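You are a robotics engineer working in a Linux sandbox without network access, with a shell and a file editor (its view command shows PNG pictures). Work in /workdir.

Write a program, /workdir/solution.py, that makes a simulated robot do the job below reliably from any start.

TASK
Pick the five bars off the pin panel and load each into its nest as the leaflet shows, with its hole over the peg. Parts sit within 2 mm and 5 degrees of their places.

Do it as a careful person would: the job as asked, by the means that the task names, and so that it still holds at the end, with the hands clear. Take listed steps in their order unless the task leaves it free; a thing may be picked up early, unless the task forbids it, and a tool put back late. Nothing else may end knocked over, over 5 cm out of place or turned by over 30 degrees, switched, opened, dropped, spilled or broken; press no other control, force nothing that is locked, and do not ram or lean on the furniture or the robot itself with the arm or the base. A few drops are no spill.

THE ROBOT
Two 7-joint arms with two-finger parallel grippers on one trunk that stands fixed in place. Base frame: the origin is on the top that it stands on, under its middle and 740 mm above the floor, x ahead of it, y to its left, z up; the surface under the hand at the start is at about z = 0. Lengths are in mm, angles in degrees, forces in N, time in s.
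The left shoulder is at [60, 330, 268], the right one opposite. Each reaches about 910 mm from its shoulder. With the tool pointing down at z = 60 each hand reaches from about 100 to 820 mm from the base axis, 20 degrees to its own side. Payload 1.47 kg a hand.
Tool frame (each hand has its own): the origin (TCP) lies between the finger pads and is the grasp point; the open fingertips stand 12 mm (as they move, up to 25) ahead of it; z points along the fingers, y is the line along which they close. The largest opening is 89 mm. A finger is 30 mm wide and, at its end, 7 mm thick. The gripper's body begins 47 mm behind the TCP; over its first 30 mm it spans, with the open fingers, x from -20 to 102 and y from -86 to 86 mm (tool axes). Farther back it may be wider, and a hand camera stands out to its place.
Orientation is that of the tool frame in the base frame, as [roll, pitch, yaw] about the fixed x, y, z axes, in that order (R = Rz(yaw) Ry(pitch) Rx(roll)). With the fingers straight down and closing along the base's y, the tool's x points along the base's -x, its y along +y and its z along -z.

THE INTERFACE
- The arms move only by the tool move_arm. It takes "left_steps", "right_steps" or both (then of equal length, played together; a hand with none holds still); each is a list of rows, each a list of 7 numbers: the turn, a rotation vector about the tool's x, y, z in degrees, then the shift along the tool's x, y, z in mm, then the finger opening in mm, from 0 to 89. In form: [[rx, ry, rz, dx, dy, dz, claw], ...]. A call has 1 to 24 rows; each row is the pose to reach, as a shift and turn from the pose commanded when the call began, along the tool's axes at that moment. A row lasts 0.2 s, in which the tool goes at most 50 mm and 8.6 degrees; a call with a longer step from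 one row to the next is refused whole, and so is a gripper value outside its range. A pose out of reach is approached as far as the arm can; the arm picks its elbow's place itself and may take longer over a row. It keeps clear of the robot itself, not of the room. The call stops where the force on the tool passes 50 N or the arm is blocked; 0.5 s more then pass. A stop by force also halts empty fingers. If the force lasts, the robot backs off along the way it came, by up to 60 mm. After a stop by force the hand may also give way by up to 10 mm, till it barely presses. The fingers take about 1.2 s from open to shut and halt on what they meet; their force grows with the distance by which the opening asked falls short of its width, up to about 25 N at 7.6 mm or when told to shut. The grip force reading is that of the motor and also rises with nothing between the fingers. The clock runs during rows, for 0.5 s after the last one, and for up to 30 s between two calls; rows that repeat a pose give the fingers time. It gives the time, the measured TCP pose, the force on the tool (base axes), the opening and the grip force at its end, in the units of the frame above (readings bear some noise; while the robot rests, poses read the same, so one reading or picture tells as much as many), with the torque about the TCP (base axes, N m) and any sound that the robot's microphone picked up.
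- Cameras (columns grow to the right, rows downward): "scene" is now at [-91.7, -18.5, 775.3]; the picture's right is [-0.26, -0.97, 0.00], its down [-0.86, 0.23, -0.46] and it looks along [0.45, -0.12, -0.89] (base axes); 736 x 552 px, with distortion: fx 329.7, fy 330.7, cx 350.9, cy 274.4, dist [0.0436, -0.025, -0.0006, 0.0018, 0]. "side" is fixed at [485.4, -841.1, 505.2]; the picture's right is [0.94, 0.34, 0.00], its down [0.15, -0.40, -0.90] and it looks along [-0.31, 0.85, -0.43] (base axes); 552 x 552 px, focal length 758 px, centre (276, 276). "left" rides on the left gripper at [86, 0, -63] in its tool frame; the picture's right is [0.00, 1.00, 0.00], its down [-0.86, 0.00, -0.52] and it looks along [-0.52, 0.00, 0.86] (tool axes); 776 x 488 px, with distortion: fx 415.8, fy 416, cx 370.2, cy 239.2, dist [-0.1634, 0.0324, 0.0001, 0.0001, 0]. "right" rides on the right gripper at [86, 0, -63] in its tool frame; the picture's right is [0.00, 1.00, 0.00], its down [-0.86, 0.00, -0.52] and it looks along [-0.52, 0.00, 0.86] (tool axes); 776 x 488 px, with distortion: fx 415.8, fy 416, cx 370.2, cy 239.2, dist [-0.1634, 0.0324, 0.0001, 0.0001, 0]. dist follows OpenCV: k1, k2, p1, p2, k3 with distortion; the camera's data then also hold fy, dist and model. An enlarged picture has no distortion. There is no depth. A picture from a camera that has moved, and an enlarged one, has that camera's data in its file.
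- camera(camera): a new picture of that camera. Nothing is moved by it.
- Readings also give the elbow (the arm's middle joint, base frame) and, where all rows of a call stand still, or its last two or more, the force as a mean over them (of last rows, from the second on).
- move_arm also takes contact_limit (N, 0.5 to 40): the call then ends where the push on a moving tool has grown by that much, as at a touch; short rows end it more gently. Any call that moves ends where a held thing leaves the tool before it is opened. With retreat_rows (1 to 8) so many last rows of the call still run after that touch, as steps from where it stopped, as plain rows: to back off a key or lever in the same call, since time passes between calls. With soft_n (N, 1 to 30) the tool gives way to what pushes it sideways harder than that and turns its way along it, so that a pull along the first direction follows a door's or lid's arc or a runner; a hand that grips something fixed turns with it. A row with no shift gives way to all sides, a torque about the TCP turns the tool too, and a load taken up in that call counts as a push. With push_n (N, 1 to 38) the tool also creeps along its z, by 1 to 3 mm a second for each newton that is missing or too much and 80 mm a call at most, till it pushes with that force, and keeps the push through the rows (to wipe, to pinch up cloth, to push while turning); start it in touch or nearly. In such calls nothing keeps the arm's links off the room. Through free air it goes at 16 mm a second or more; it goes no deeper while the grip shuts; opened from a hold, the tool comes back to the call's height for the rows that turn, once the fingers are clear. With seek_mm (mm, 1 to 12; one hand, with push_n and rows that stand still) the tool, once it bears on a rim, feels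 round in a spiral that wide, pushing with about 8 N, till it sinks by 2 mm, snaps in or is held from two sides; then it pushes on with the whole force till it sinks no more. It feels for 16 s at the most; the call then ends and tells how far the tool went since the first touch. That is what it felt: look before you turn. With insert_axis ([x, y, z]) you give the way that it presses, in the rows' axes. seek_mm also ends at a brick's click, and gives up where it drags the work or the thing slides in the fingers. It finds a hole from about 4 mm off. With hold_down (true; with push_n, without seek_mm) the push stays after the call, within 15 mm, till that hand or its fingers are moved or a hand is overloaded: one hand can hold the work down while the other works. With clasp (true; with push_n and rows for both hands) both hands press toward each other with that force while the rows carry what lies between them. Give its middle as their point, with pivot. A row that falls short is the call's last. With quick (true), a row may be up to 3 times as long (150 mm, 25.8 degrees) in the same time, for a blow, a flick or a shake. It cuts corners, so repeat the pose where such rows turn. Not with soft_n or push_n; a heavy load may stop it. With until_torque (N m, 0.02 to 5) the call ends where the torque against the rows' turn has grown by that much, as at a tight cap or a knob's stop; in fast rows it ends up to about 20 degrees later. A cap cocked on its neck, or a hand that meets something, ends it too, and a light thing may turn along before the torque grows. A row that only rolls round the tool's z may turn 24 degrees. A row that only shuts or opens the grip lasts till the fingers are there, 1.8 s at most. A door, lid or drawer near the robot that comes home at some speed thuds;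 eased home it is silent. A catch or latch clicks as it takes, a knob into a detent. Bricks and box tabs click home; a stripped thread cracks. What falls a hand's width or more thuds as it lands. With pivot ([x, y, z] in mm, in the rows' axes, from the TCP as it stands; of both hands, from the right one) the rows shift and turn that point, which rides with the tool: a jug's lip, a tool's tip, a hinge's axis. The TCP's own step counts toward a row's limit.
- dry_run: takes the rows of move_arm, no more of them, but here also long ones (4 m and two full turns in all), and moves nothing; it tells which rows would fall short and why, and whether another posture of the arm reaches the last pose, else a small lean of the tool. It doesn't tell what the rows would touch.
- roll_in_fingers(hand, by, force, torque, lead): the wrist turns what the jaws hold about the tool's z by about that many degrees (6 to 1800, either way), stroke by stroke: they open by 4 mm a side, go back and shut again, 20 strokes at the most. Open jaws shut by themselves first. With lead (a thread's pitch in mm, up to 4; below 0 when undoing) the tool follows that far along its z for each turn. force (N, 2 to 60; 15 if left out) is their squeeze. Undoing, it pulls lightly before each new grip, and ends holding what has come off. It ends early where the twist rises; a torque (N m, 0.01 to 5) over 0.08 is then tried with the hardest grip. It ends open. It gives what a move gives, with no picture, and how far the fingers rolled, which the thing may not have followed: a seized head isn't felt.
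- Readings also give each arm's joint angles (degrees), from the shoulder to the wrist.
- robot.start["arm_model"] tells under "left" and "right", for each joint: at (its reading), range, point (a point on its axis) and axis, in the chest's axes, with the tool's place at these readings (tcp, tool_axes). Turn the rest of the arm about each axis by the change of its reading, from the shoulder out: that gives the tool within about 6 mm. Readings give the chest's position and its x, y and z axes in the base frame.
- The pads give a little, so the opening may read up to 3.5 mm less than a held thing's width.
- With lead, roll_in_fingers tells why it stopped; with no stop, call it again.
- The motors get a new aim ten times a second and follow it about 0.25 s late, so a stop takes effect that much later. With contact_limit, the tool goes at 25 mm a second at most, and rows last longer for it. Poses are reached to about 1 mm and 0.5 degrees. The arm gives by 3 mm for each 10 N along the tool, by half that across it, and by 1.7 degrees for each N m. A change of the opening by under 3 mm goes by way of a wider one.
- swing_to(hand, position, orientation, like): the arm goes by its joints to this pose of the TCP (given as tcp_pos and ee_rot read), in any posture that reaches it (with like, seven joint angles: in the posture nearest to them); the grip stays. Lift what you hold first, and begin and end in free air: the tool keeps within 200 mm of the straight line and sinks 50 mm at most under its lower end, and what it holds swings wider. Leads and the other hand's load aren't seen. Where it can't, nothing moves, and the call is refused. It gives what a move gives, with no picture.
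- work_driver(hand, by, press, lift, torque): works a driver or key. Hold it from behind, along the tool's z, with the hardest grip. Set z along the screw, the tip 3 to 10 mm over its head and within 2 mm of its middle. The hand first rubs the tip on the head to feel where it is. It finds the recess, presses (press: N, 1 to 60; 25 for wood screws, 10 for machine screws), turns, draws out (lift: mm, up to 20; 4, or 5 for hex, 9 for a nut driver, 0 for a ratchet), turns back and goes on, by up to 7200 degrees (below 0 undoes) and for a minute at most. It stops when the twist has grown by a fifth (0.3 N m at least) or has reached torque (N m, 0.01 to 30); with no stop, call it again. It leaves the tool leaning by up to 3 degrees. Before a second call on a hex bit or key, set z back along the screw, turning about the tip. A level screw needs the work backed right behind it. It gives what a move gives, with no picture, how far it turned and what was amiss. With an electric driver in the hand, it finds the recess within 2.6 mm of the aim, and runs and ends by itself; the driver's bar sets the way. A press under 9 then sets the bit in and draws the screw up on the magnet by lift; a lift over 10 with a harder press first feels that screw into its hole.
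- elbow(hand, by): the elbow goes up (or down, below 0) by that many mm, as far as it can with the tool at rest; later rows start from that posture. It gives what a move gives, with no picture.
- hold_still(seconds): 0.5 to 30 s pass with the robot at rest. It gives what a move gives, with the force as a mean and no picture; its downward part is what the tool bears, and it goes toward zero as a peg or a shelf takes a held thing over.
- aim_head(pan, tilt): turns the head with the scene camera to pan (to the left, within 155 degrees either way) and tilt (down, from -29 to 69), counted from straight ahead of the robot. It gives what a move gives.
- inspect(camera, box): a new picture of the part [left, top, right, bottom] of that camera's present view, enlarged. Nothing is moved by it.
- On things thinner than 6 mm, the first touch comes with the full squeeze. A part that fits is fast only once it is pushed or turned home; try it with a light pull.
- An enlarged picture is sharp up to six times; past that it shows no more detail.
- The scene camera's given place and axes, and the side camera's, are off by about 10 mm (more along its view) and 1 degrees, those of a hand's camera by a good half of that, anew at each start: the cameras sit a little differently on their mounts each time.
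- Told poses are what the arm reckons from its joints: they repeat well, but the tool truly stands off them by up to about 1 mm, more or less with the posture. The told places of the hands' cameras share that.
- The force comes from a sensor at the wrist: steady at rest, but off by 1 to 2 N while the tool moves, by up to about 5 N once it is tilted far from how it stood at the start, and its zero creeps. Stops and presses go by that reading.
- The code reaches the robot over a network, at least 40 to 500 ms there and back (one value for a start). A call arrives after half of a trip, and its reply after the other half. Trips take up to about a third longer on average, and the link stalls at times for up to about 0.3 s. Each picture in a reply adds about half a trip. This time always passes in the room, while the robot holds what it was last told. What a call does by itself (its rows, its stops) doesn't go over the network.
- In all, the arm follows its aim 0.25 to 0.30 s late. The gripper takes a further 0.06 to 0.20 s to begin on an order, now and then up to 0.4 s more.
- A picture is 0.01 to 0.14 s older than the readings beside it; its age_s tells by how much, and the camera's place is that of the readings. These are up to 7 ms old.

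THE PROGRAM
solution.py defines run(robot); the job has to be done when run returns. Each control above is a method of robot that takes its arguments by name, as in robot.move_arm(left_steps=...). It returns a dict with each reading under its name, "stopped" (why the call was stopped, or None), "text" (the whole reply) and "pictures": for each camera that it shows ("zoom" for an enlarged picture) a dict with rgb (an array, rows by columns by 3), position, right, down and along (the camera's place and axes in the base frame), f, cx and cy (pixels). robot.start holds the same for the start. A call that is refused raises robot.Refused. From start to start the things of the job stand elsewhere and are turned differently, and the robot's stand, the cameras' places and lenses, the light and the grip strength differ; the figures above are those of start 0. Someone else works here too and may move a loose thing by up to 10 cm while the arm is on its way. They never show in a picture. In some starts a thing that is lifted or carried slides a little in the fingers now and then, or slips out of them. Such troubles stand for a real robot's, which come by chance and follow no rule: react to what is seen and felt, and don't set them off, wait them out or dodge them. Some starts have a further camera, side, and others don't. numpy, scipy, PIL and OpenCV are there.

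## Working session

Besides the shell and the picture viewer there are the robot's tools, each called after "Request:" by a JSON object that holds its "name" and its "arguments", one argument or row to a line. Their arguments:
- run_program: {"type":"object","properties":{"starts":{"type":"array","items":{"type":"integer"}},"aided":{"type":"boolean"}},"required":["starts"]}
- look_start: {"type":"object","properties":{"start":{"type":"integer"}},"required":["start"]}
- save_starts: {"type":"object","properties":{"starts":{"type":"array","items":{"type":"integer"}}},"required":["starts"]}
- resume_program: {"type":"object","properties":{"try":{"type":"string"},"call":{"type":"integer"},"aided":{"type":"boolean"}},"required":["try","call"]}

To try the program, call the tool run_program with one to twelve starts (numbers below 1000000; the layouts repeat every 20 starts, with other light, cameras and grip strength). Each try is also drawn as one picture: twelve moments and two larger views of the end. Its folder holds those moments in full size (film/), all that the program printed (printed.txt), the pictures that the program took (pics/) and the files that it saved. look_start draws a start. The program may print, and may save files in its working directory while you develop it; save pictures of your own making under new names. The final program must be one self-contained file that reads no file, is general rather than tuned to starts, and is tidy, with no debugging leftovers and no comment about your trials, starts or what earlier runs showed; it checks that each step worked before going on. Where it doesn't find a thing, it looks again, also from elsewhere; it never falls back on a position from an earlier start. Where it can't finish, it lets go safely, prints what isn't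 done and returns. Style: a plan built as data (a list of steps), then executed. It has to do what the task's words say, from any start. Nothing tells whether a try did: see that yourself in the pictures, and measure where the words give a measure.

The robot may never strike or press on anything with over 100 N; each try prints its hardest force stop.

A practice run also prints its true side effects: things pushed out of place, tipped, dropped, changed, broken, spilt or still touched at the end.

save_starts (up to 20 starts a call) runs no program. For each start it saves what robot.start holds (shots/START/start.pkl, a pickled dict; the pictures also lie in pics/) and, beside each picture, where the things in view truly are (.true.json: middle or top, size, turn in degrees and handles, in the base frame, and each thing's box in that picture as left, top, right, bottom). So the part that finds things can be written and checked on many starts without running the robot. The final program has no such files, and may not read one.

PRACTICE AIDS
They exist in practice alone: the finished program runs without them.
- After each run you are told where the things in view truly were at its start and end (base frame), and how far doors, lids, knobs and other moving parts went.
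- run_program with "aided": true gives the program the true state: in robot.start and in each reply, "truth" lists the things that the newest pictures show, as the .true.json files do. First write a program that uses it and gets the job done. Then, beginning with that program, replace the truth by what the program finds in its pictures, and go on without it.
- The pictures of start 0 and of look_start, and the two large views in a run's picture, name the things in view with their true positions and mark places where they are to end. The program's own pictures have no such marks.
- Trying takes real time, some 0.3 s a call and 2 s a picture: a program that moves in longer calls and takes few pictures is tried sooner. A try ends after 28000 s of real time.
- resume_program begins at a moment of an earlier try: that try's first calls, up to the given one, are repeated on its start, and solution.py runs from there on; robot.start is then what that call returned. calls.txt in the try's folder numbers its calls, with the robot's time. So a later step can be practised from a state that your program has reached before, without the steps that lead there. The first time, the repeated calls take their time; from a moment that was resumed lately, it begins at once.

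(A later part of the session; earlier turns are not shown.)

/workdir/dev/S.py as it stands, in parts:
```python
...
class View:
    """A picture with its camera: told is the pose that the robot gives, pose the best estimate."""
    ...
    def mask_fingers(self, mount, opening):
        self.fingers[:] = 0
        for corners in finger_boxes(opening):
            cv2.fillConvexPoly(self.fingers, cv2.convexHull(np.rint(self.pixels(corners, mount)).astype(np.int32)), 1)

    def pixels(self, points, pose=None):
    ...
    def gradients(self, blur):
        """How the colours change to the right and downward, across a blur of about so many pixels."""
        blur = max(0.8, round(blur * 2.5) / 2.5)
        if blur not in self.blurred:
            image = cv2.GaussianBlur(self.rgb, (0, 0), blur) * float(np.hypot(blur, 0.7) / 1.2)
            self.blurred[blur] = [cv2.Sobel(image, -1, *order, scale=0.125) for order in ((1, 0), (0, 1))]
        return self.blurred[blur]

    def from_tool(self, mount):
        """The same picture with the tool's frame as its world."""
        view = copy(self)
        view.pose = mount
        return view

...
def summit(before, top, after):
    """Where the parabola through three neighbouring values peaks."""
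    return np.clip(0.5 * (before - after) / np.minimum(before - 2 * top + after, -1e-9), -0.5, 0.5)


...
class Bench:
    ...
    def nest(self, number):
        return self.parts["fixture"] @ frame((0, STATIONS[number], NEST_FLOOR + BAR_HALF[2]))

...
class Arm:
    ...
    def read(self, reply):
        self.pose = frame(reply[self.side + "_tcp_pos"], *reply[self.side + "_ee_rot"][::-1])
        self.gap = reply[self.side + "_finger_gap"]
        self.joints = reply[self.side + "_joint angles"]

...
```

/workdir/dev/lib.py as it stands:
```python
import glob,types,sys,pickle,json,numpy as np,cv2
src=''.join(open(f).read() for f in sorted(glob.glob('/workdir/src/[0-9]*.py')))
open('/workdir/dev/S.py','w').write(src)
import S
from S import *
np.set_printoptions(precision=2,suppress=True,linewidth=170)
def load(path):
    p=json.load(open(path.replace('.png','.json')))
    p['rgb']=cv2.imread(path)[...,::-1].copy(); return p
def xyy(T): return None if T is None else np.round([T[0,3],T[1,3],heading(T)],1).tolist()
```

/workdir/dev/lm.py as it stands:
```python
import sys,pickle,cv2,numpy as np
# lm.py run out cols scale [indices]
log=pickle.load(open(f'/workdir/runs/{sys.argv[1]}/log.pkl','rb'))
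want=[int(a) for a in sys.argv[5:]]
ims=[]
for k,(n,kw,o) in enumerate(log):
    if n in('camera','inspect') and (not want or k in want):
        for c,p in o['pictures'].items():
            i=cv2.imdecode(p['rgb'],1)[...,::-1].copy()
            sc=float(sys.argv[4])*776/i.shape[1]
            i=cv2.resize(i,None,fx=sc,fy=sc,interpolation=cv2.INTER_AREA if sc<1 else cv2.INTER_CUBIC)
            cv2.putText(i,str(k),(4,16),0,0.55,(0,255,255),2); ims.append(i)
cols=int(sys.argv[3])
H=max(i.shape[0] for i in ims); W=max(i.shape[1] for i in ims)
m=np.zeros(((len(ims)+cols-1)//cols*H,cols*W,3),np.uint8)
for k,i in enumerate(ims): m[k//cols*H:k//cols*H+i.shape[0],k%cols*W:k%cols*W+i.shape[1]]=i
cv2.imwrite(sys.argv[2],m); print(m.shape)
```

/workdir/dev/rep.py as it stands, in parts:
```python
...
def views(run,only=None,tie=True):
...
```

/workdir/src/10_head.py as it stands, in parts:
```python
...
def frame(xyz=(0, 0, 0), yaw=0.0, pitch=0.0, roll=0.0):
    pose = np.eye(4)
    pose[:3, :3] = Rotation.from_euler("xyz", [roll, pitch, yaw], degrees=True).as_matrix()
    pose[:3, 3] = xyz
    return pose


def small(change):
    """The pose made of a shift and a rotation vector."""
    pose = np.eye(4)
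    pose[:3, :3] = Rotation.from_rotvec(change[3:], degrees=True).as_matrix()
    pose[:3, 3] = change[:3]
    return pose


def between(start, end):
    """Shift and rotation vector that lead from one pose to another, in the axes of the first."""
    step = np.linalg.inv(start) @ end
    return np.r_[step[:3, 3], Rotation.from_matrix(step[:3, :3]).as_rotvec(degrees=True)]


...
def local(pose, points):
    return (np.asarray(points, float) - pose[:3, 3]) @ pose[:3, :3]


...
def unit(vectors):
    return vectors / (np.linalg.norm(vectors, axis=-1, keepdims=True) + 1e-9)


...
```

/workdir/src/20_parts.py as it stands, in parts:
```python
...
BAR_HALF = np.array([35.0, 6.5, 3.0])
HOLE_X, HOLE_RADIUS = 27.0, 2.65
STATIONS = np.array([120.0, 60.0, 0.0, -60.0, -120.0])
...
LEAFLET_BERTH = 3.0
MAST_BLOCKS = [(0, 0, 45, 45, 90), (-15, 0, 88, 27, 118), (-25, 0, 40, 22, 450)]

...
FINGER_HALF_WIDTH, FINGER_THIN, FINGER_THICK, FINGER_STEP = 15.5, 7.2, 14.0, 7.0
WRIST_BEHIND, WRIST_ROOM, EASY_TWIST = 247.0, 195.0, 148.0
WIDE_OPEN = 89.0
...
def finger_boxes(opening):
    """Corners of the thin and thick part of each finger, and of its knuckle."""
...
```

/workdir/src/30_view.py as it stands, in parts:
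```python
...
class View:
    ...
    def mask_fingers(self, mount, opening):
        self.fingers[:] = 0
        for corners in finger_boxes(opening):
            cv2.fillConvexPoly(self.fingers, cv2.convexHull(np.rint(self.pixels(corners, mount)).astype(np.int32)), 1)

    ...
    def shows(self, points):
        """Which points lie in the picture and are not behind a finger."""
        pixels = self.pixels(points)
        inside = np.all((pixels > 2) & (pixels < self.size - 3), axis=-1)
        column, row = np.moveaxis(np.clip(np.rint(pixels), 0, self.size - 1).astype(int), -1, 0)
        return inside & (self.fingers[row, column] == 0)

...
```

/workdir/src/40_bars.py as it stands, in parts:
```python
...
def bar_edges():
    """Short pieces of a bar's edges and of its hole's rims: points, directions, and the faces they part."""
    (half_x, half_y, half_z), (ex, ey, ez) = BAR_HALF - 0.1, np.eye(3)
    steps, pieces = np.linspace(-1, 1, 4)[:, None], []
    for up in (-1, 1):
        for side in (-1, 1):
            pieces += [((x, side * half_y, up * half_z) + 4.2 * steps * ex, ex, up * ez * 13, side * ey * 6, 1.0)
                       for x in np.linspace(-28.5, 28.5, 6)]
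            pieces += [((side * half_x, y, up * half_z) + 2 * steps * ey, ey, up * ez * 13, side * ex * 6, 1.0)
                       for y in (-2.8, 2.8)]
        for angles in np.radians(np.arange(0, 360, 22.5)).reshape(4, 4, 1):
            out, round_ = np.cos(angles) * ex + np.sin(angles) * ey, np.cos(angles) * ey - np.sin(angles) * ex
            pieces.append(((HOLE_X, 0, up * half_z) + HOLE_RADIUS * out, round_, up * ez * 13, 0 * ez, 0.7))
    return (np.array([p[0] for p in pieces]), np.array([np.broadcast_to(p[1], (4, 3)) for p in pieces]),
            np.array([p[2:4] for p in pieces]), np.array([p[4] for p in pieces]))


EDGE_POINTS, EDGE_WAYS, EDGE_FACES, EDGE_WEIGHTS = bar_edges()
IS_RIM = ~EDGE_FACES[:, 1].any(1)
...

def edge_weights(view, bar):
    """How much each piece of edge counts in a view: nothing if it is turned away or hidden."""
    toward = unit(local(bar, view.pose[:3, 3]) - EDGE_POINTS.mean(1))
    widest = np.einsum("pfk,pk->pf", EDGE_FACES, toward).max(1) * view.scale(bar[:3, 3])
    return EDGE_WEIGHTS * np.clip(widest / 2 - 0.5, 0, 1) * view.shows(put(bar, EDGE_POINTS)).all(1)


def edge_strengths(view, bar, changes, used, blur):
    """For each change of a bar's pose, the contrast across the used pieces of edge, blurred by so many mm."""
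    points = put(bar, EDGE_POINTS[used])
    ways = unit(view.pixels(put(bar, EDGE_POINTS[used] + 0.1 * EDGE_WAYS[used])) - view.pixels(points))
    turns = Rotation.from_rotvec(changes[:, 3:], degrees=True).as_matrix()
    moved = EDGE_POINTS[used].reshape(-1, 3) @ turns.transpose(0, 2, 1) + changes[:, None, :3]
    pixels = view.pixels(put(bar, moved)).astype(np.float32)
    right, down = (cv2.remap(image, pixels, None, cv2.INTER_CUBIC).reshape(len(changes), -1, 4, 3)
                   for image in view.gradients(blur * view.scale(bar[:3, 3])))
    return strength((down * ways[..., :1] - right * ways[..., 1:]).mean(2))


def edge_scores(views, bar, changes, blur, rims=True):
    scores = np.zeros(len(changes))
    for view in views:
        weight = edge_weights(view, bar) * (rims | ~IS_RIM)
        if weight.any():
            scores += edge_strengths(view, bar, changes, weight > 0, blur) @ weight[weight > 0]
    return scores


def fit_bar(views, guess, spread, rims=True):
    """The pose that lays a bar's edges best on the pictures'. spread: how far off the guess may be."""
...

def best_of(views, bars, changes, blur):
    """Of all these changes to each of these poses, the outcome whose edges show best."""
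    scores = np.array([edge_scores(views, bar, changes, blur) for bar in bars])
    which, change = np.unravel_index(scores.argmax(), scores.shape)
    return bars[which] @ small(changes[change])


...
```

```bash
cd /workdir && cat > dev/sw.py <<'E'
import pickle,sys,numpy as np
from lib import *
for r in sys.argv[1:]:
    log=pickle.load(open(f'/workdir/runs/{r}/log.pkl','rb'))
    for k,(n,kw,o) in enumerate(log):
        if isinstance(o,str) or n!='move_arm' or 'right_steps' not in kw: continue
        P=frame(o['right_tcp_pos'],*o['right_ee_rot'][::-1]); z=P[:3,2]; d=P[:3,3]-247*z-(60,-330,268)
        sw=np.hypot(np.linalg.norm(d-(d@z)*z)-76,d@z)
        if sw<165 and (P[2,3]<70 or P[2,3]>100): print(r,k,P[:3,3],o['right_ee_rot'],f'{sw:.0f}',o['right_joint angles'],'REACH' if 'out of reach' in o['text'] else '')
E
cd dev && python sw.py 010_start0 | head -40;  python sw.py 009_start6 009_start12 009_start17
```

```text
010_start0 33 [ 211.3 -275.1  108. ] [179.9, 9.2, 0.0] 156 [32.2, -56.3, -19.4, 176.4, -13.7, 67.8, 28.6] 
010_start0 37 [ 212.1 -275.1   66.5] [-179.7, 8.7, 0.1] 133 [31.0, -48.2, -22.4, 180.9, -16.9, 54.8, 27.7] 
010_start0 38 [ 212.1 -275.2   66.4] [-179.7, 8.7, 0.1] 133 [31.0, -48.2, -22.4, 180.9, -16.9, 54.8, 27.7] 
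010_start0 40 [ 211.5 -274.7  116.3] [-179.7, 8.6, 0.1] 159 [31.9, -58.5, -18.6, 175.9, -13.1, 69.7, 28.4] 
010_start0 43 [ 211.8 -274.5  116.2] [-168.7, 1.6, 155.1] 157 [68.0, -68.5, -40.8, 173.4, -41.2, 84.8, -91.0] 
010_start0 54 [ 211.4 -335.8  108.1] [179.8, 9.0, 0.0] 150 [143.2, 69.8, -137.9, 175.6, 35.9, 80.5, -32.6] 
010_start0 58 [ 213.2 -334.5   66.6] [179.9, 9.1, 0.1] 129 [151.9, 55.6, -139.5, 180.1, 35.7, 63.6, -25.7] 
010_start0 59 [ 212.1 -334.7   66.7] [179.9, 9.1, 0.1] 128 [152.1, 56.0, -139.6, 180.3, 35.7, 63.9, -25.7] 
010_start0 61 [ 212.6 -334.7  116.8] [179.9, 9.0, 0.0] 156 [147.1, 67.2, -143.7, 174.9, 30.6, 79.2, -28.5] 
010_start0 75 [ 208.6 -215.1  109. ] [179.9, -3.0, 179.6] 152 [75.0, -69.5, -47.5, 174.6, -43.2, 74.1, -109.7] 
010_start0 79 [ 207.2 -214.5   66.7] [-180.0, -3.1, -179.9] 131 [74.6, -61.5, -56.9, 177.9, -52.6, 63.6, -109.0] 
010_start0 80 [ 207.1 -214.5   66.6] [-180.0, -3.1, -179.9] 131 [74.6, -61.5, -56.9, 177.9, -52.6, 63.6, -109.0] 
010_start0 82 [ 207.1 -214.8  117.1] [180.0, -3.0, -179.8] 157 [75.5, -70.4, -45.6, 173.8, -41.3, 75.8, -110.1] 
010_start0 85 [ 208.  -214.6  124.9] [179.9, -3.6, -179.9] 164 [76.1, -70.7, -44.7, 172.5, -39.7, 77.2, -110.3] 
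010_start0 89 [ 208.9 -214.8   66.7] [180.0, -2.9, -179.9] 132 [74.3, -60.7, -56.5, 177.8, -52.4, 62.9, -109.4] 
010_start0 90 [ 208.9 -214.8   66.7] [180.0, -2.9, -179.9] 132 [74.3, -60.7, -56.5, 177.8, -52.4, 62.9, -109.4] 
010_start0 92 [ 208.4 -214.8  111.9] [180.0, -2.9, -179.8] 154 [75.5, -69.7, -46.8, 174.2, -42.6, 74.8, -109.9] 
010_start0 102 [ 209.9 -215.1   68.2] [-179.7, -5.7, -179.9] 144 [76.6, -59.4, -58.6, 175.5, -50.5, 63.9, -110.6] 
010_start0 110 [ 210.  -215.1   68.2] [179.8, -5.7, -179.9] 143 [75.7, -59.5, -58.4, 175.8, -50.2, 63.5, -111.4] 
010_start0 111 [ 211.  -215.1   68. ] [179.8, -5.7, -179.9] 143 [75.8, -59.2, -58.5, 175.6, -50.3, 63.3, -111.4] 
010_start0 116 [ 208.2 -215.   125.1] [179.8, -3.7, -179.9] 164 [75.1, -70.2, -44.2, 172.5, -39.0, 76.7, -111.2] 
010_start0 120 [ 207.2 -215.3   66.9] [179.8, -1.3, -179.9] 124 [71.8, -61.7, -54.1, 179.4, -52.4, 62.3, -109.5] 
010_start0 121 [ 207.1 -215.3   66.8] [179.8, -1.3, -179.9] 124 [71.8, -61.7, -54.1, 179.4, -52.4, 62.3, -109.5] 
010_start0 123 [ 206.8 -215.7  111.7] [179.8, -1.3, -179.9] 146 [73.6, -71.1, -44.7, 175.7, -42.4, 74.5, -110.0] 
010_start0 125 [ 210.7 -215.5  107.9] [179.8, -6.1, 179.6] 163 [75.6, -66.2, -49.8, 172.5, -41.5, 73.2, -112.0] 
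010_start0 141 [ 208.5 -214.9   68.8] [-179.4, -4.5, -179.9] 139 [75.0, -59.0, -55.9, 176.5, -49.6, 63.0, -110.6] 
010_start0 155 [ 210.  -215.6  112.2] [179.9, -3.4, -179.9] 156 [73.7, -67.9, -45.7, 174.0, -40.8, 73.3, -111.9] 
010_start0 208 [ 209.1 -215.2  113.5] [179.8, -3.0, -179.9] 155 [97.6, -99.4, -61.9, 170.2, -60.7, 103.8, -90.6] 
```

```bash
cd /workdir && python dev/lm.py 009_start3 dev/a.png 3 0.66 && python - <<'E'
import cv2
a=cv2.imread('/workdir/dev/a.png'); b=cv2.imread('/workdir/shots/3/pics/000_side.png')
import os; print(os.listdir('/workdir/shots/3/pics'))
E
```

```text
(966, 1536, 3)
['000_scene.png', '000_left.json', '000_left.png', '000_side.true.json', '000_scene.json', '000_scene.true.json', '000_right.true.json', '000_right.png', '000_left.true.json', '000_side.json', '000_right.json', '000_side.png']
```

View /workdir/dev/a.png

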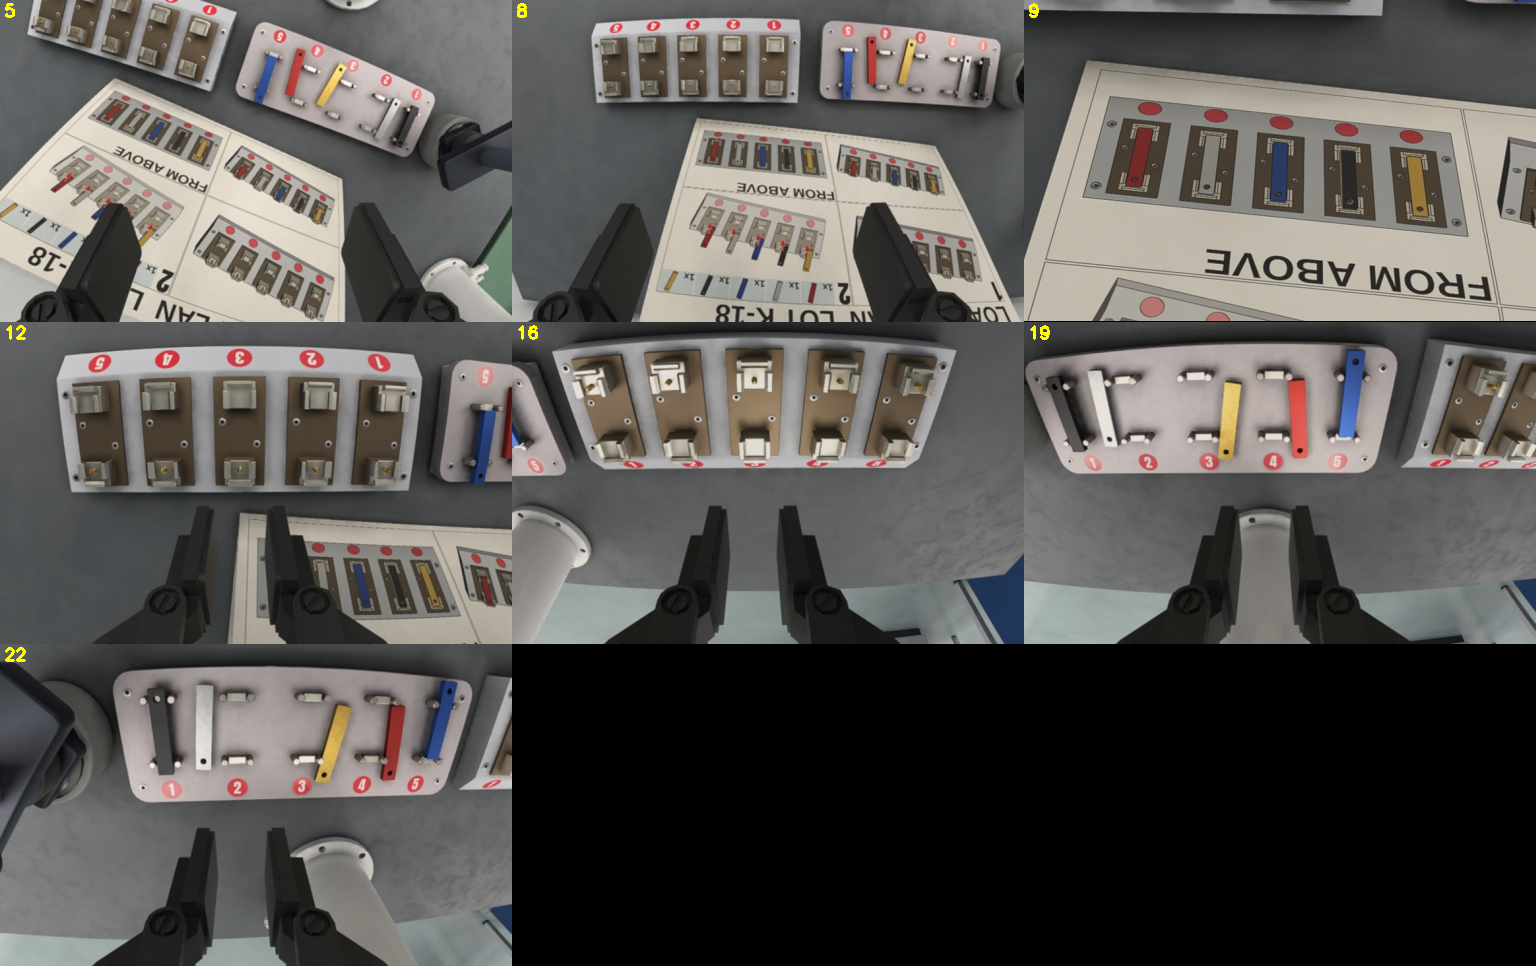

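```bash
cd /workdir/dev && cat > t12.py <<'E'
from rep import *
b,vs,log=views('009_start3')
ims=[]
def ov(v,box,sc):
    im=cv2.resize(v.rgb[box[1]:box[3],box[0]:box[2],::-1].astype(np.uint8),None,fx=sc,fy=sc,interpolation=cv2.INTER_CUBIC)
    im=np.clip((im/255.)**0.6*280,0,255).astype(np.uint8)
    a=np.radians(np.arange(0,360,5))
    for z,c in((0,(0,255,0)),(30,(255,0,0)),(60,(0,0,255)),(90,(0,255,255))):
        for p in (v.pixels(np.c_[45*np.cos(a),45*np.sin(a),0*a+z])-box[:2]+.5)*sc: cv2.circle(im,tuple(map(int,p)),1,c,-1)
    return cv2.resize(im,(500,500))
ims=[ov(vs[22],(0,0,280,280),2),ov(vs[5],(596,110,776,290),3)]
v=View(load('/workdir/shots/3/pics/000_side.png')); c=v.pixels(np.array([0,0,60.])).astype(int); print(c)
ims.append(ov(v,(max(c[0]-90,0),c[1]-90,max(c[0]-90,0)+180,c[1]+90),3))
cv2.imwrite('a.png',np.hstack(ims))
E
python t12.py
```

```text
[212 224]
```

View /workdir/dev/a.png

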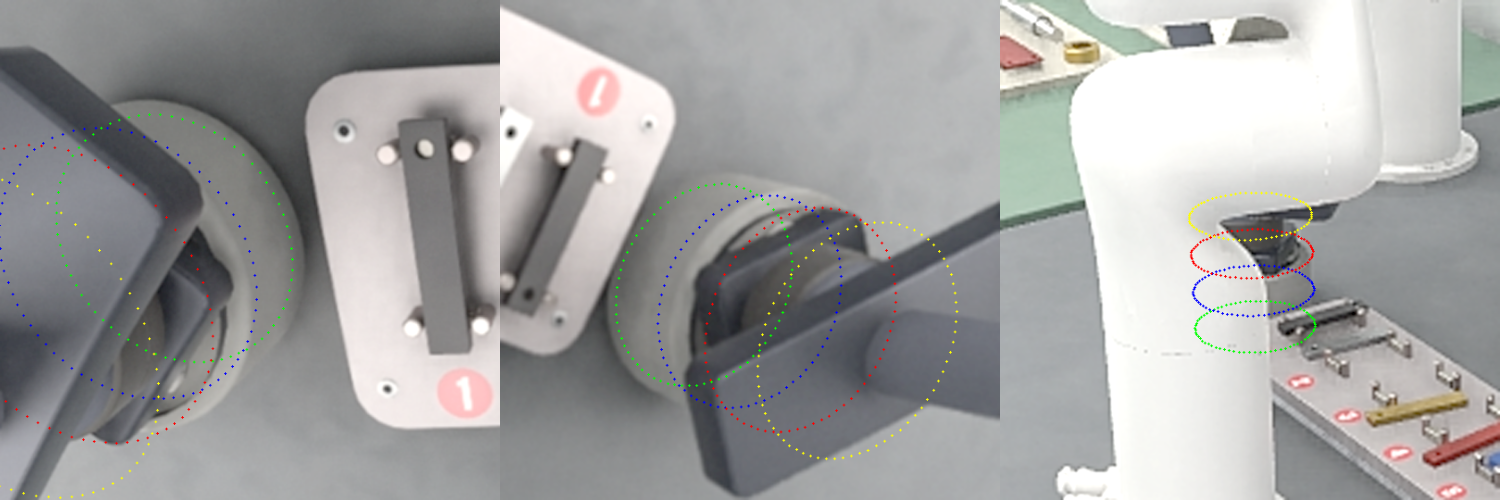

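```bash
cd /workdir && python - <<'E'
import re
def sub(path,a,b):
    s=open(path).read(); assert s.count(a)==1,(path,a,s.count(a)); open(path,'w').write(s.replace(a,b))
P='src/20_parts.py'
sub(P,"MAST_BLOCKS = [(0, 0, 45, 45, 90), (-15, 0, 88, 27, 118), (-25, 0, 40, 22, 450)]",
      "MAST_BLOCKS = [(0, 0, 50, 50, 62), (0, 0, 32, 32, 100), (-15, 0, 88, 27, 118), (-25, 0, 40, 22, 450)]")
sub(P,"HOLE_X, HOLE_RADIUS = 27.0, 2.65","HOLE_X, HOLE_RADIUS, EDGE_RADIUS = 27.0, 2.65, 0.6")
sub(P,"WRIST_BEHIND, WRIST_ROOM, EASY_TWIST = 247.0, 195.0, 148.0","WRIST_BEHIND, WRIST_OFFSET, WRIST_ROOM, TIGHTEST_FOLD, EASY_TWIST = 247.0, 76.0, 195.0, 144.0, 148.0")
B='src/40_bars.py'
sub(B,"(half_x, half_y, half_z), (ex, ey, ez) = BAR_HALF - 0.1, np.eye(3)","(half_x, half_y, half_z), (ex, ey, ez) = BAR_HALF, np.eye(3)")
sub(B,'''def edge_strengths(view, bar, changes, used, blur):
    """For each change of a bar's pose, the contrast across the used pieces of edge, blurred by so many mm."""
    points = put(bar, EDGE_POINTS[used])
    ways = unit(view.pixels(put(bar, EDGE_POINTS[used] + 0.1 * EDGE_WAYS[used])) - view.pixels(points))
    turns = Rotation.from_rotvec(changes[:, 3:], degrees=True).as_matrix()
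    moved = EDGE_POINTS[used].reshape(-1, 3) @ turns.transpose(0, 2, 1) + changes[:, None, :3]
''','''def seen_edges(view, bar):
    """Where the rounded edges appear to lie from a view's place, and which of them are the bar's outline."""
    toward = unit(local(bar, view.pose[:3, 3]) - EDGE_POINTS)
    faces = unit(EDGE_FACES)
    outward = faces.sum(1)[:, None]
    grazed = unit(np.cross(EDGE_WAYS, toward))
    grazed *= np.sign(np.sum(grazed * outward, axis=2, keepdims=True))
    outline = np.einsum("pfk,pk->pf", faces, toward[:, 1]).prod(1) < 0
    bulge = np.where(outline[:, None, None], grazed, unit(outward))
    return EDGE_POINTS + EDGE_RADIUS * (bulge - outward), outline


def edge_strengths(view, bar, changes, used, blur):
    """For each change of a bar's pose, the contrast across the used pieces of edge, blurred by so many mm."""
    points = seen_edges(view, bar)[0][used]
    ways = unit(view.pixels(put(bar, points + 0.1 * EDGE_WAYS[used])) - view.pixels(put(bar, points)))
    turns = Rotation.from_rotvec(changes[:, 3:], degrees=True).as_matrix()
    moved = points.reshape(-1, 3) @ turns.transpose(0, 2, 1) + changes[:, None, :3]
''')
sub(B,'''def best_of(''','''def edge_sightings(view, bar, reach):
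    """For points on a bar's edges: the pixel of the nearest sharp edge, the way across it, and how sure that is."""
    points, outline = seen_edges(view, bar)
    used = np.repeat(edge_weights(view, bar) > 0.3, 4)
    points, ways, outline = points.reshape(-1, 3)[used], EDGE_WAYS.reshape(-1, 3)[used], np.repeat(outline, 4)[used]
    scale, pixels = view.scale(bar[:3, 3]), view.pixels(put(bar, points))
    along = view.pixels(put(bar, points + 0.25 * ways)) - pixels
    across = unit(along) @ [[0, 1], [-1, 0]]
    offsets = np.linspace(-1, 1, 31) * max(reach * scale, 2.5)
    grid = (pixels[:, None, None] + along[:, None, None] * np.arange(-2, 3)[:, None, None]
            + across[:, None, None] * offsets[:, None]).astype(np.float32)
    right, down = (cv2.remap(image, grid.reshape(-1, 31, 2), None, cv2.INTER_CUBIC).reshape(-1, 5, 31, 3).mean(1)
                   for image in view.gradients(0.8))
    contrast = np.linalg.norm(right * across[:, None, :1] + down * across[:, None, 1:], axis=2)
    rows, peak = np.arange(len(points)), (contrast * np.hanning(35)[2:-2])[:, 1:-1].argmax(1) + 1
    offset = offsets[peak] + (offsets[1] - offsets[0]) * summit(*(contrast[rows, peak + k] for k in (-1, 0, 1)))
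    blur = np.hypot(0.3 + 1.5 / (contrast[rows, peak] + 0.1), np.where(outline, 0.01, 0.15) * scale)
    return points, pixels + across * offset[:, None], across / blur[:, None]


def polish_bar(views, guess, spread):
    """Refine a bar's pose, from within half a mm, by measuring its edges to a fraction of a pixel."""
    views = [view for view in views if (edge_weights(view, guess) > 0.3).any()]
    change = np.zeros(6)

    def misfit(change):
        bar = guess @ small(change)
        off = np.concatenate([[]] + [np.sum((view.pixels(put(bar, points)) - pixels) * across, axis=1)
                                     for view, (points, pixels, across) in zip(views, sightings)])
        return np.r_[change / spread, np.sign(off) * np.sqrt(np.log1p(off * off))]

    for reach in (0.7, 0.45, 0.3):
        sightings = [edge_sightings(view, guess @ small(change), reach) for view in views]
        change = least_squares(misfit, change, x_scale=spread, diff_step=None, max_nfev=20).x
    return guess @ small(change)


def best_of(''')
E
cd dev && cat > t13.py <<'E'
from rep import *
b,vs,log=views('010_start0',only=[34,36,55,57,69,76,78,83])
Z=[View(p) for p in pickle.load(open('/workdir/runs/011_start0/zooms.pkl','rb'))]
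v=vs[78]; b.mount_error=v.rec['bench']['mount']
for z in Z: z.pose=b.mount; z.mask_fingers(b.mount,12.8)
def show(T): return np.r_[T[:3,3],Rotation.from_matrix(T[:3,:3]@np.diag([1,-1,-1]) if T[0,0]>0 else T[:3,:3]@np.diag([-1,1,-1])).as_rotvec(degrees=True)]
H=vs[76].rec['bench']['in_hand']; print('planned',show(H))
near=[v.from_tool(b.mount)]
import time
c=fit_bar(near,H,(1.5,.4,1,.7,1.5,.5)); print('cem',show(c))
sp=np.array((2,.4,2,.7,3,.5))
for nm,vv in(('full',near),('z2',Z[:1]),('z6',Z[1:]),('all',near+Z[1:])):
    t=time.time(); p=polish_bar(vv,c,sp); print(nm,show(p),time.time()-t)
ims=[]
for z in Z:
    im=np.clip((z.rgb[...,::-1]/255.)**0.6*300,0,255).astype(np.uint8).copy()
    pts,pix,ac=edge_sightings(z,p,0.3)
    for a,q in zip(z.pixels(put(p,pts)),pix):
        cv2.circle(im,tuple(np.rint(q).astype(int)),2,(0,0,255),-1); cv2.circle(im,tuple(np.rint(a).astype(int)),1,(0,255,0),-1)
    ims.append(im)
cv2.imwrite('a.png',np.hstack(ims[1:]))
N=b.nest(1); c=fit_bar([vs[83]],N,(1.5,1.2,.7,1,1,1.2)); print(between(N,c),between(N,polish_bar([vs[83]],c,sp)))
E
python t13.py
```

```text
planned [ 0.37  0.   17.71  0.   -3.    0.  ]
cem [ 0.7   0.13 17.02 -0.04 -5.41 -0.11]
full [ 1.09  0.15 16.73 -0.18 -5.07 -0.1 ] 0.047387123107910156
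z2 [ 0.86  0.17 16.95 -0.32 -5.16 -0.08] 0.046181440353393555
z6 [ 0.98  0.13 16.83 -0.27 -5.1  -0.03] 0.08251070976257324
all [ 0.99  0.14 16.82 -0.28 -5.1  -0.03] 0.0649101734161377
[-1.24  0.25  0.41 -0.1  -2.93  0.69] [ 0.17  0.34 -2.11 -0.18 -4.9   0.35]
```

View /workdir/dev/a.png

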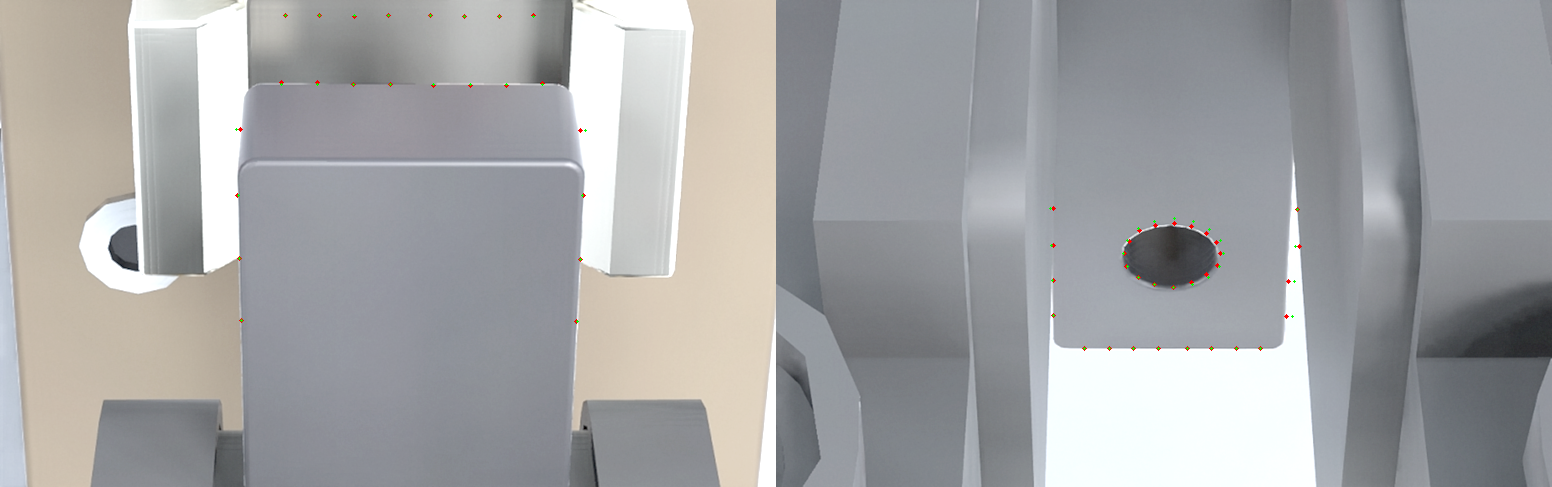

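```bash
cd /workdir && cat > dev/ed.py <<'E'
def sub(path,a,b):
    path='/workdir/src/'+path
    s=open(path).read(); assert s.count(a)==1,(path,a,s.count(a)); open(path,'w').write(s.replace(a,b))
E
cd dev && python - <<'E'
from ed import sub
B='40_bars.py'
sub(B,'''        weight = edge_weights(view, bar) * (rims | ~IS_RIM)
''','''        weight = edge_weights(view, bar) * np.where(IS_RIM, rims, np.where(seen_edges(view, bar)[1], 1.2, 0.5))
''')
E
cat >> t13.py <<'E'
H2=H@frame((0.5,0,0.2))
print(show(H2))
for nm,vv in(('full',near),('z2',Z[:1]),('z6',Z[1:]),('all',near+Z[1:])):
    c=fit_bar(vv,H,(2,.05,.2,.1,.2,.1)); p=polish_bar(vv,c,sp); print(nm,show(c),show(p), show(fit_bar(vv,H,(2,.3,2,.3,3,.3))))
E
python t13.py; cat t10.py
```

```text
planned [ 0.37  0.   17.71  0.   -3.    0.  ]
cem [ 0.71  0.14 17.04 -0.05 -5.4  -0.11]
full [ 1.1   0.16 16.72 -0.18 -5.08 -0.1 ] 0.02984786033630371
z2 [ 0.87  0.17 16.95 -0.33 -5.16 -0.08] 0.029897689819335938
z6 [ 0.98  0.13 16.83 -0.27 -5.1  -0.03] 0.055750370025634766
all [ 0.99  0.14 16.82 -0.28 -5.1  -0.03] 0.03927493095397949
[-1.15  0.24  0.35 -0.27 -2.84  0.68] [ 0.16  0.33 -2.09 -0.35 -4.89  0.34]
[-0.12  0.   17.48  0.   -3.    0.  ]
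full [-1.94 -0.   17.55  0.   -3.07  0.  ] [-3.06 -0.06 18.73 -0.11 -4.13 -0.05] [  4.51   0.24  17.26   0.02 -10.19  -0.15]
z2 [-2.04 -0.   17.59  0.   -3.06 -0.  ] [-2.91  0.09 18.44 -0.33 -3.72  0.13] [ 0.75  0.23 16.91  0.   -5.3  -0.2 ]
z6 [-2.02 -0.01 17.59  0.   -3.07 -0.03] [-2.86  0.18 18.46 -0.1  -3.85  0.32] [-0.03  0.22 16.57  0.02 -3.58 -0.24]
all [-2.02 -0.01 17.6  -0.   -3.11 -0.03] [-3.02  0.21 18.64 -0.07 -4.01  0.36] [ 0.49  0.22 17.18 -0.04 -5.49 -0.21]
from rep import *
from t9 import tpose,crop
import glob,os,time
runs=sys.argv[1:] or [os.path.basename(r) for r in sorted(glob.glob('/workdir/runs/009_*'))]
for r in runs:
    b,vs,log=views(r); s=int(r.split('start')[1]); TT=truth(s); T={n:tpose(x) for n,x in TT.items() if n!='leaflet'}
    P=b.parts['panel']
    vv=[v for v in vs.values() if v.kind=='camera' and v.pose[2,3]<330 and v.shows(P[:3,3][None]+[0,0,30])[0]]
    allv=[v for v in vs.values() if v.kind=='camera']
    g=sorted([g for v in vv for g in bar_guesses(v,put(P,(0,0,34)),170)],key=lambda g:-g[0])
    done=[]; print(r); L=put(P,PANEL.light)
    white=np.median(np.concatenate([v.colours(L)[v.shows(L)] for v in vv]),axis=0)
    for sc,p in g:
        if any(np.all(np.abs(local(q,p[:3,3])[:2])<(40,9)) for q in done): continue
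        if len(done)>=7: break
        p=settle_bar(vv,p,(4,2,3,1,6,3)); done.append(p)
        n=min(T,key=lambda n:np.linalg.norm((T[n]-p)[:2,3])); d=between(T[n],p); ok=np.hypot(*d[:2])<6
        m=colour_misfits(allv,plane(p@frame((0,0,3)),21,2,1.),white); m=sorted(m.items(),key=lambda x:x[1])[:2]
        print(f'  {n if ok else "--":6s}{sc:.1f}',d if ok else '',TT[n]['tilt'],f'sup {support(vv,p):.2f} hole {hole_evidence(vv,p):.1f}',*[f'{a} {x:.2f}' for a,x in m])
```

```bash
cd /workdir/dev && cat > t14.py <<'E'
exec(open('t13.py').read().split("import time")[0])
c=fit_bar(Z[1:],H,(2,.05,.2,.1,.2,.1)); c=polish_bar(Z[1:],c,np.array((2,.3,.02,.3,.02,.3))); print(show(c))
ims=[]
for z in Z[1:]:
    im=np.clip((z.rgb[...,::-1]/255.)**0.6*300,0,255).astype(np.uint8).copy()
    pts,pix,ac=edge_sightings(z,c,0.3)
    for P,a,q,w in zip(pts,z.pixels(put(c,pts)),pix,ac):
        cv2.circle(im,tuple(np.rint(q).astype(int)),2,(0,0,255),-1); cv2.circle(im,tuple(np.rint(a).astype(int)),1,(0,255,0),-1)
        print(P,q-a,round(1/np.linalg.norm(w),2))
    ims.append(im)
cv2.imwrite('a.png',np.hstack(ims))
print(Z[1].rgb[300,232:252,1],Z[1].rgb[300,568:588,1])
E
python t14.py
```

```text
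planned [ 0.37  0.   17.71  0.   -3.    0.  ]
[-2.06  0.06 17.57 -0.13 -3.09  0.2 ]
[-34.92  -4.8   -2.69] [ 0.01 -1.92] 0.43
[-34.92  -3.47  -2.69] [ 0.   -1.37] 0.61
[-34.92  -2.13  -2.69] [ 0.   -0.46] 0.45
[-34.92  -0.8   -2.69] [ 0.   -0.33] 0.46
[-34.92   0.8   -2.69] [-0.    0.03] 0.51
[-34.92   2.13  -2.69] [ 0.   -0.02] 0.42
[-34.92   3.47  -2.69] [-0.   0.1] 0.42
[-34.92   4.8   -2.69] [ 0.01 -1.92] 0.4
[-34.82  -4.8    2.82] [-0.  1.] 3.23
[-34.82  -3.47   2.82] [-0.    1.07] 3.23
[-34.82  -2.13   2.82] [-0.   1.5] 3.23
[-34.82  -0.8    2.82] [-0.   1.5] 3.23
[-34.82   0.8    2.82] [-0.    1.47] 3.23
[-34.82   2.13   2.82] [-0.    1.36] 3.23
[-34.82   3.47   2.82] [-0.    1.25] 3.23
[-34.82   4.8    2.82] [-0.    1.07] 3.23
[24.3  -6.5   2.43] [ 3.64 -0.08] 0.86
[27.1  -6.5   2.43] [ 3.26 -0.07] 0.79
[29.9  -6.5   2.43] [-0.52  0.01] 0.42
[32.7  -6.5   2.43] [ 1.34 -0.03] 0.38
[24.3   6.5   2.47] [0. 0.] 0.38
[27.1   6.5   2.47] [0.02 0.  ] 0.38
[29.9   6.5   2.47] [-0.13 -0.01] 0.38
[32.7   6.5   2.47] [0.05 0.  ] 0.38
[34.74 -4.8   2.9 ] [-0.    0.07] 0.38
[34.74 -3.47  2.9 ] [-0.   0.1] 0.38
[34.74 -2.13  2.9 ] [-0.    0.12] 0.38
[34.74 -0.8   2.9 ] [-0.    0.17] 0.37
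[34.74  0.8   2.9 ] [-0.    0.09] 0.37
[34.74  2.13  2.9 ] [-0.    0.09] 0.37
[34.74  3.47  2.9 ] [-0.    0.15] 0.38
[34.74  4.8   2.9 ] [-0.    0.09] 0.38
[29.65  0.    3.  ] [ 0.   -0.57] 2.91
[29.45  1.01  3.  ] [-0.07 -0.26] 2.91
[28.87  1.87  3.  ] [0.28 0.45] 2.92
[28.01  2.45  3.  ] [-2.39 -1.6 ] 2.9
[27.    2.65  3.  ] [-1.72 -0.06] 2.9
[25.99  2.45  3.  ] [ 0.21 -0.12] 2.89
[25.13  1.87  3.  ] [ 0.64 -0.96] 2.89
[24.55  1.01  3.  ] [ 0.36 -1.29] 2.89
[24.35  0.    3.  ] [ 0.   -1.34] 2.89
[24.55 -1.01  3.  ] [-0.3  -1.12] 2.89
[25.13 -1.87  3.  ] [-0.31 -0.48] 2.89
[25.99 -2.45  3.  ] [0.38 0.24] 2.89
[27.   -2.65  3.  ] [2.11 0.  ] 2.9
[28.01 -2.45  3.  ] [ 2.43 -1.54] 2.9
[28.87 -1.87  3.  ] [ 2.41 -3.69] 2.9
[29.45 -1.01  3.  ] [-0.1   0.38] 2.92
[ 94.  93.  94.  94.  93.  92.  92. 107.  96.  72.  73.  79.  78.  78.  80.  81.  82.  82.  83.  84.] [ 76.  77.  76.  77.  79.  84.  88.  90.  90. 112. 152. 138. 124. 124. 123. 124. 123. 124. 125. 124.]
```

View /workdir/dev/a.png

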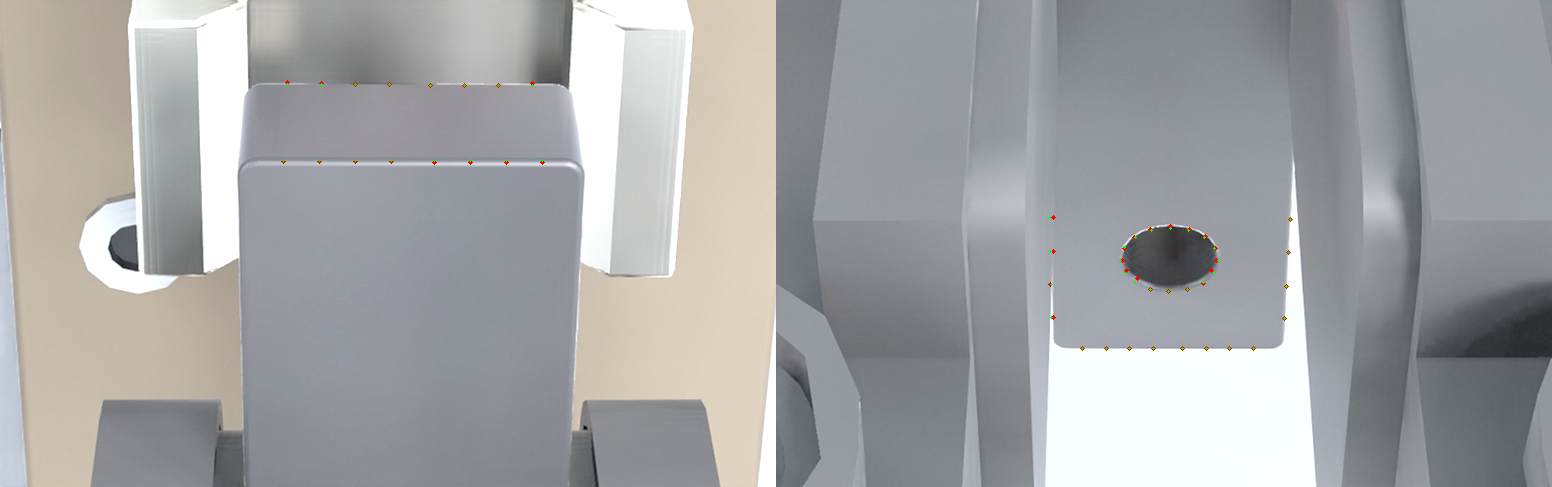

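```bash
cd /workdir/dev && python - <<'E'
from ed import sub
sub('30_view.py','''        for corners in finger_boxes(opening):''','''        for corners in finger_boxes(opening - 2):''')
B='40_bars.py'
sub(B,'''def edge_weights(view, bar):
    """How much each piece of edge counts in a view: nothing if it is turned away or hidden."""
    toward = unit(local(bar, view.pose[:3, 3]) - EDGE_POINTS.mean(1))
    widest = np.einsum("pfk,pk->pf", EDGE_FACES, toward).max(1) * view.scale(bar[:3, 3])
    return EDGE_WEIGHTS * np.clip(widest / 2 - 0.5, 0, 1) * view.shows(put(bar, EDGE_POINTS)).all(1)
''','''def edge_facing(view, bar):
    """From 0 to 1, how plainly each piece of edge is turned toward a view."""
    toward = unit(local(bar, view.pose[:3, 3]) - EDGE_POINTS.mean(1))
    widest = np.einsum("pfk,pk->pf", EDGE_FACES, toward).max(1) * view.scale(bar[:3, 3])
    return np.clip(widest / 2 - 0.5, 0, 1)


def edge_weights(view, bar):
    """How much each piece of edge counts in a view: nothing if it is turned away or hidden."""
    return EDGE_WEIGHTS * edge_facing(view, bar) * view.shows(put(bar, EDGE_POINTS)).all(1)
''')
sub(B,'''    used = np.repeat(edge_weights(view, bar) > 0.3, 4)
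''','''    used = ((edge_facing(view, bar) > 0.5)[:, None] & view.shows(put(bar, points))).ravel()
''')
E
python t13.py
```

```text
planned [ 0.37  0.   17.71  0.   -3.    0.  ]
cem [ 0.8   0.01 16.95 -0.04 -5.37  0.12]
full [ 1.19  0.   16.64 -0.17 -5.01  0.18] 0.028950214385986328
z2 [ 0.84 -0.05 16.97 -0.22 -5.18  0.37] 0.03284168243408203
z6 [ 0.95 -0.06 16.85 -0.03 -5.1   0.38] 0.07363033294677734
all [ 0.98 -0.06 16.82 -0.03 -5.09  0.38] 0.04805588722229004
[-1.15  0.24  0.35 -0.27 -2.84  0.68] [ 0.16  0.33 -2.09 -0.35 -4.89  0.34]
[-0.12  0.   17.48  0.   -3.    0.  ]
full [-1.92  0.   17.53  0.   -3.07 -0.  ] [-2.04 -0.   17.67 -0.09 -3.31  0.18] [  4.58  -0.06  17.14  -0.02 -10.21   0.17]
z2 [-2.02 -0.   17.58 -0.   -3.04  0.  ] [-2.22  0.05 17.77 -0.35 -3.24  0.16] [ 0.54  0.04 17.16 -0.02 -5.37  0.1 ]
z6 [-2.   -0.   17.57 -0.   -3.06 -0.01] [-2.12  0.04 17.64 -0.2  -3.16  0.16] [-0.46  0.04 16.99 -0.01 -3.84  0.09]
all [-1.97 -0.01 17.56  0.   -3.09 -0.02] [-2.12  0.04 17.64 -0.21 -3.17  0.16] [ 0.39  0.03 17.28 -0.04 -5.53  0.11]
```

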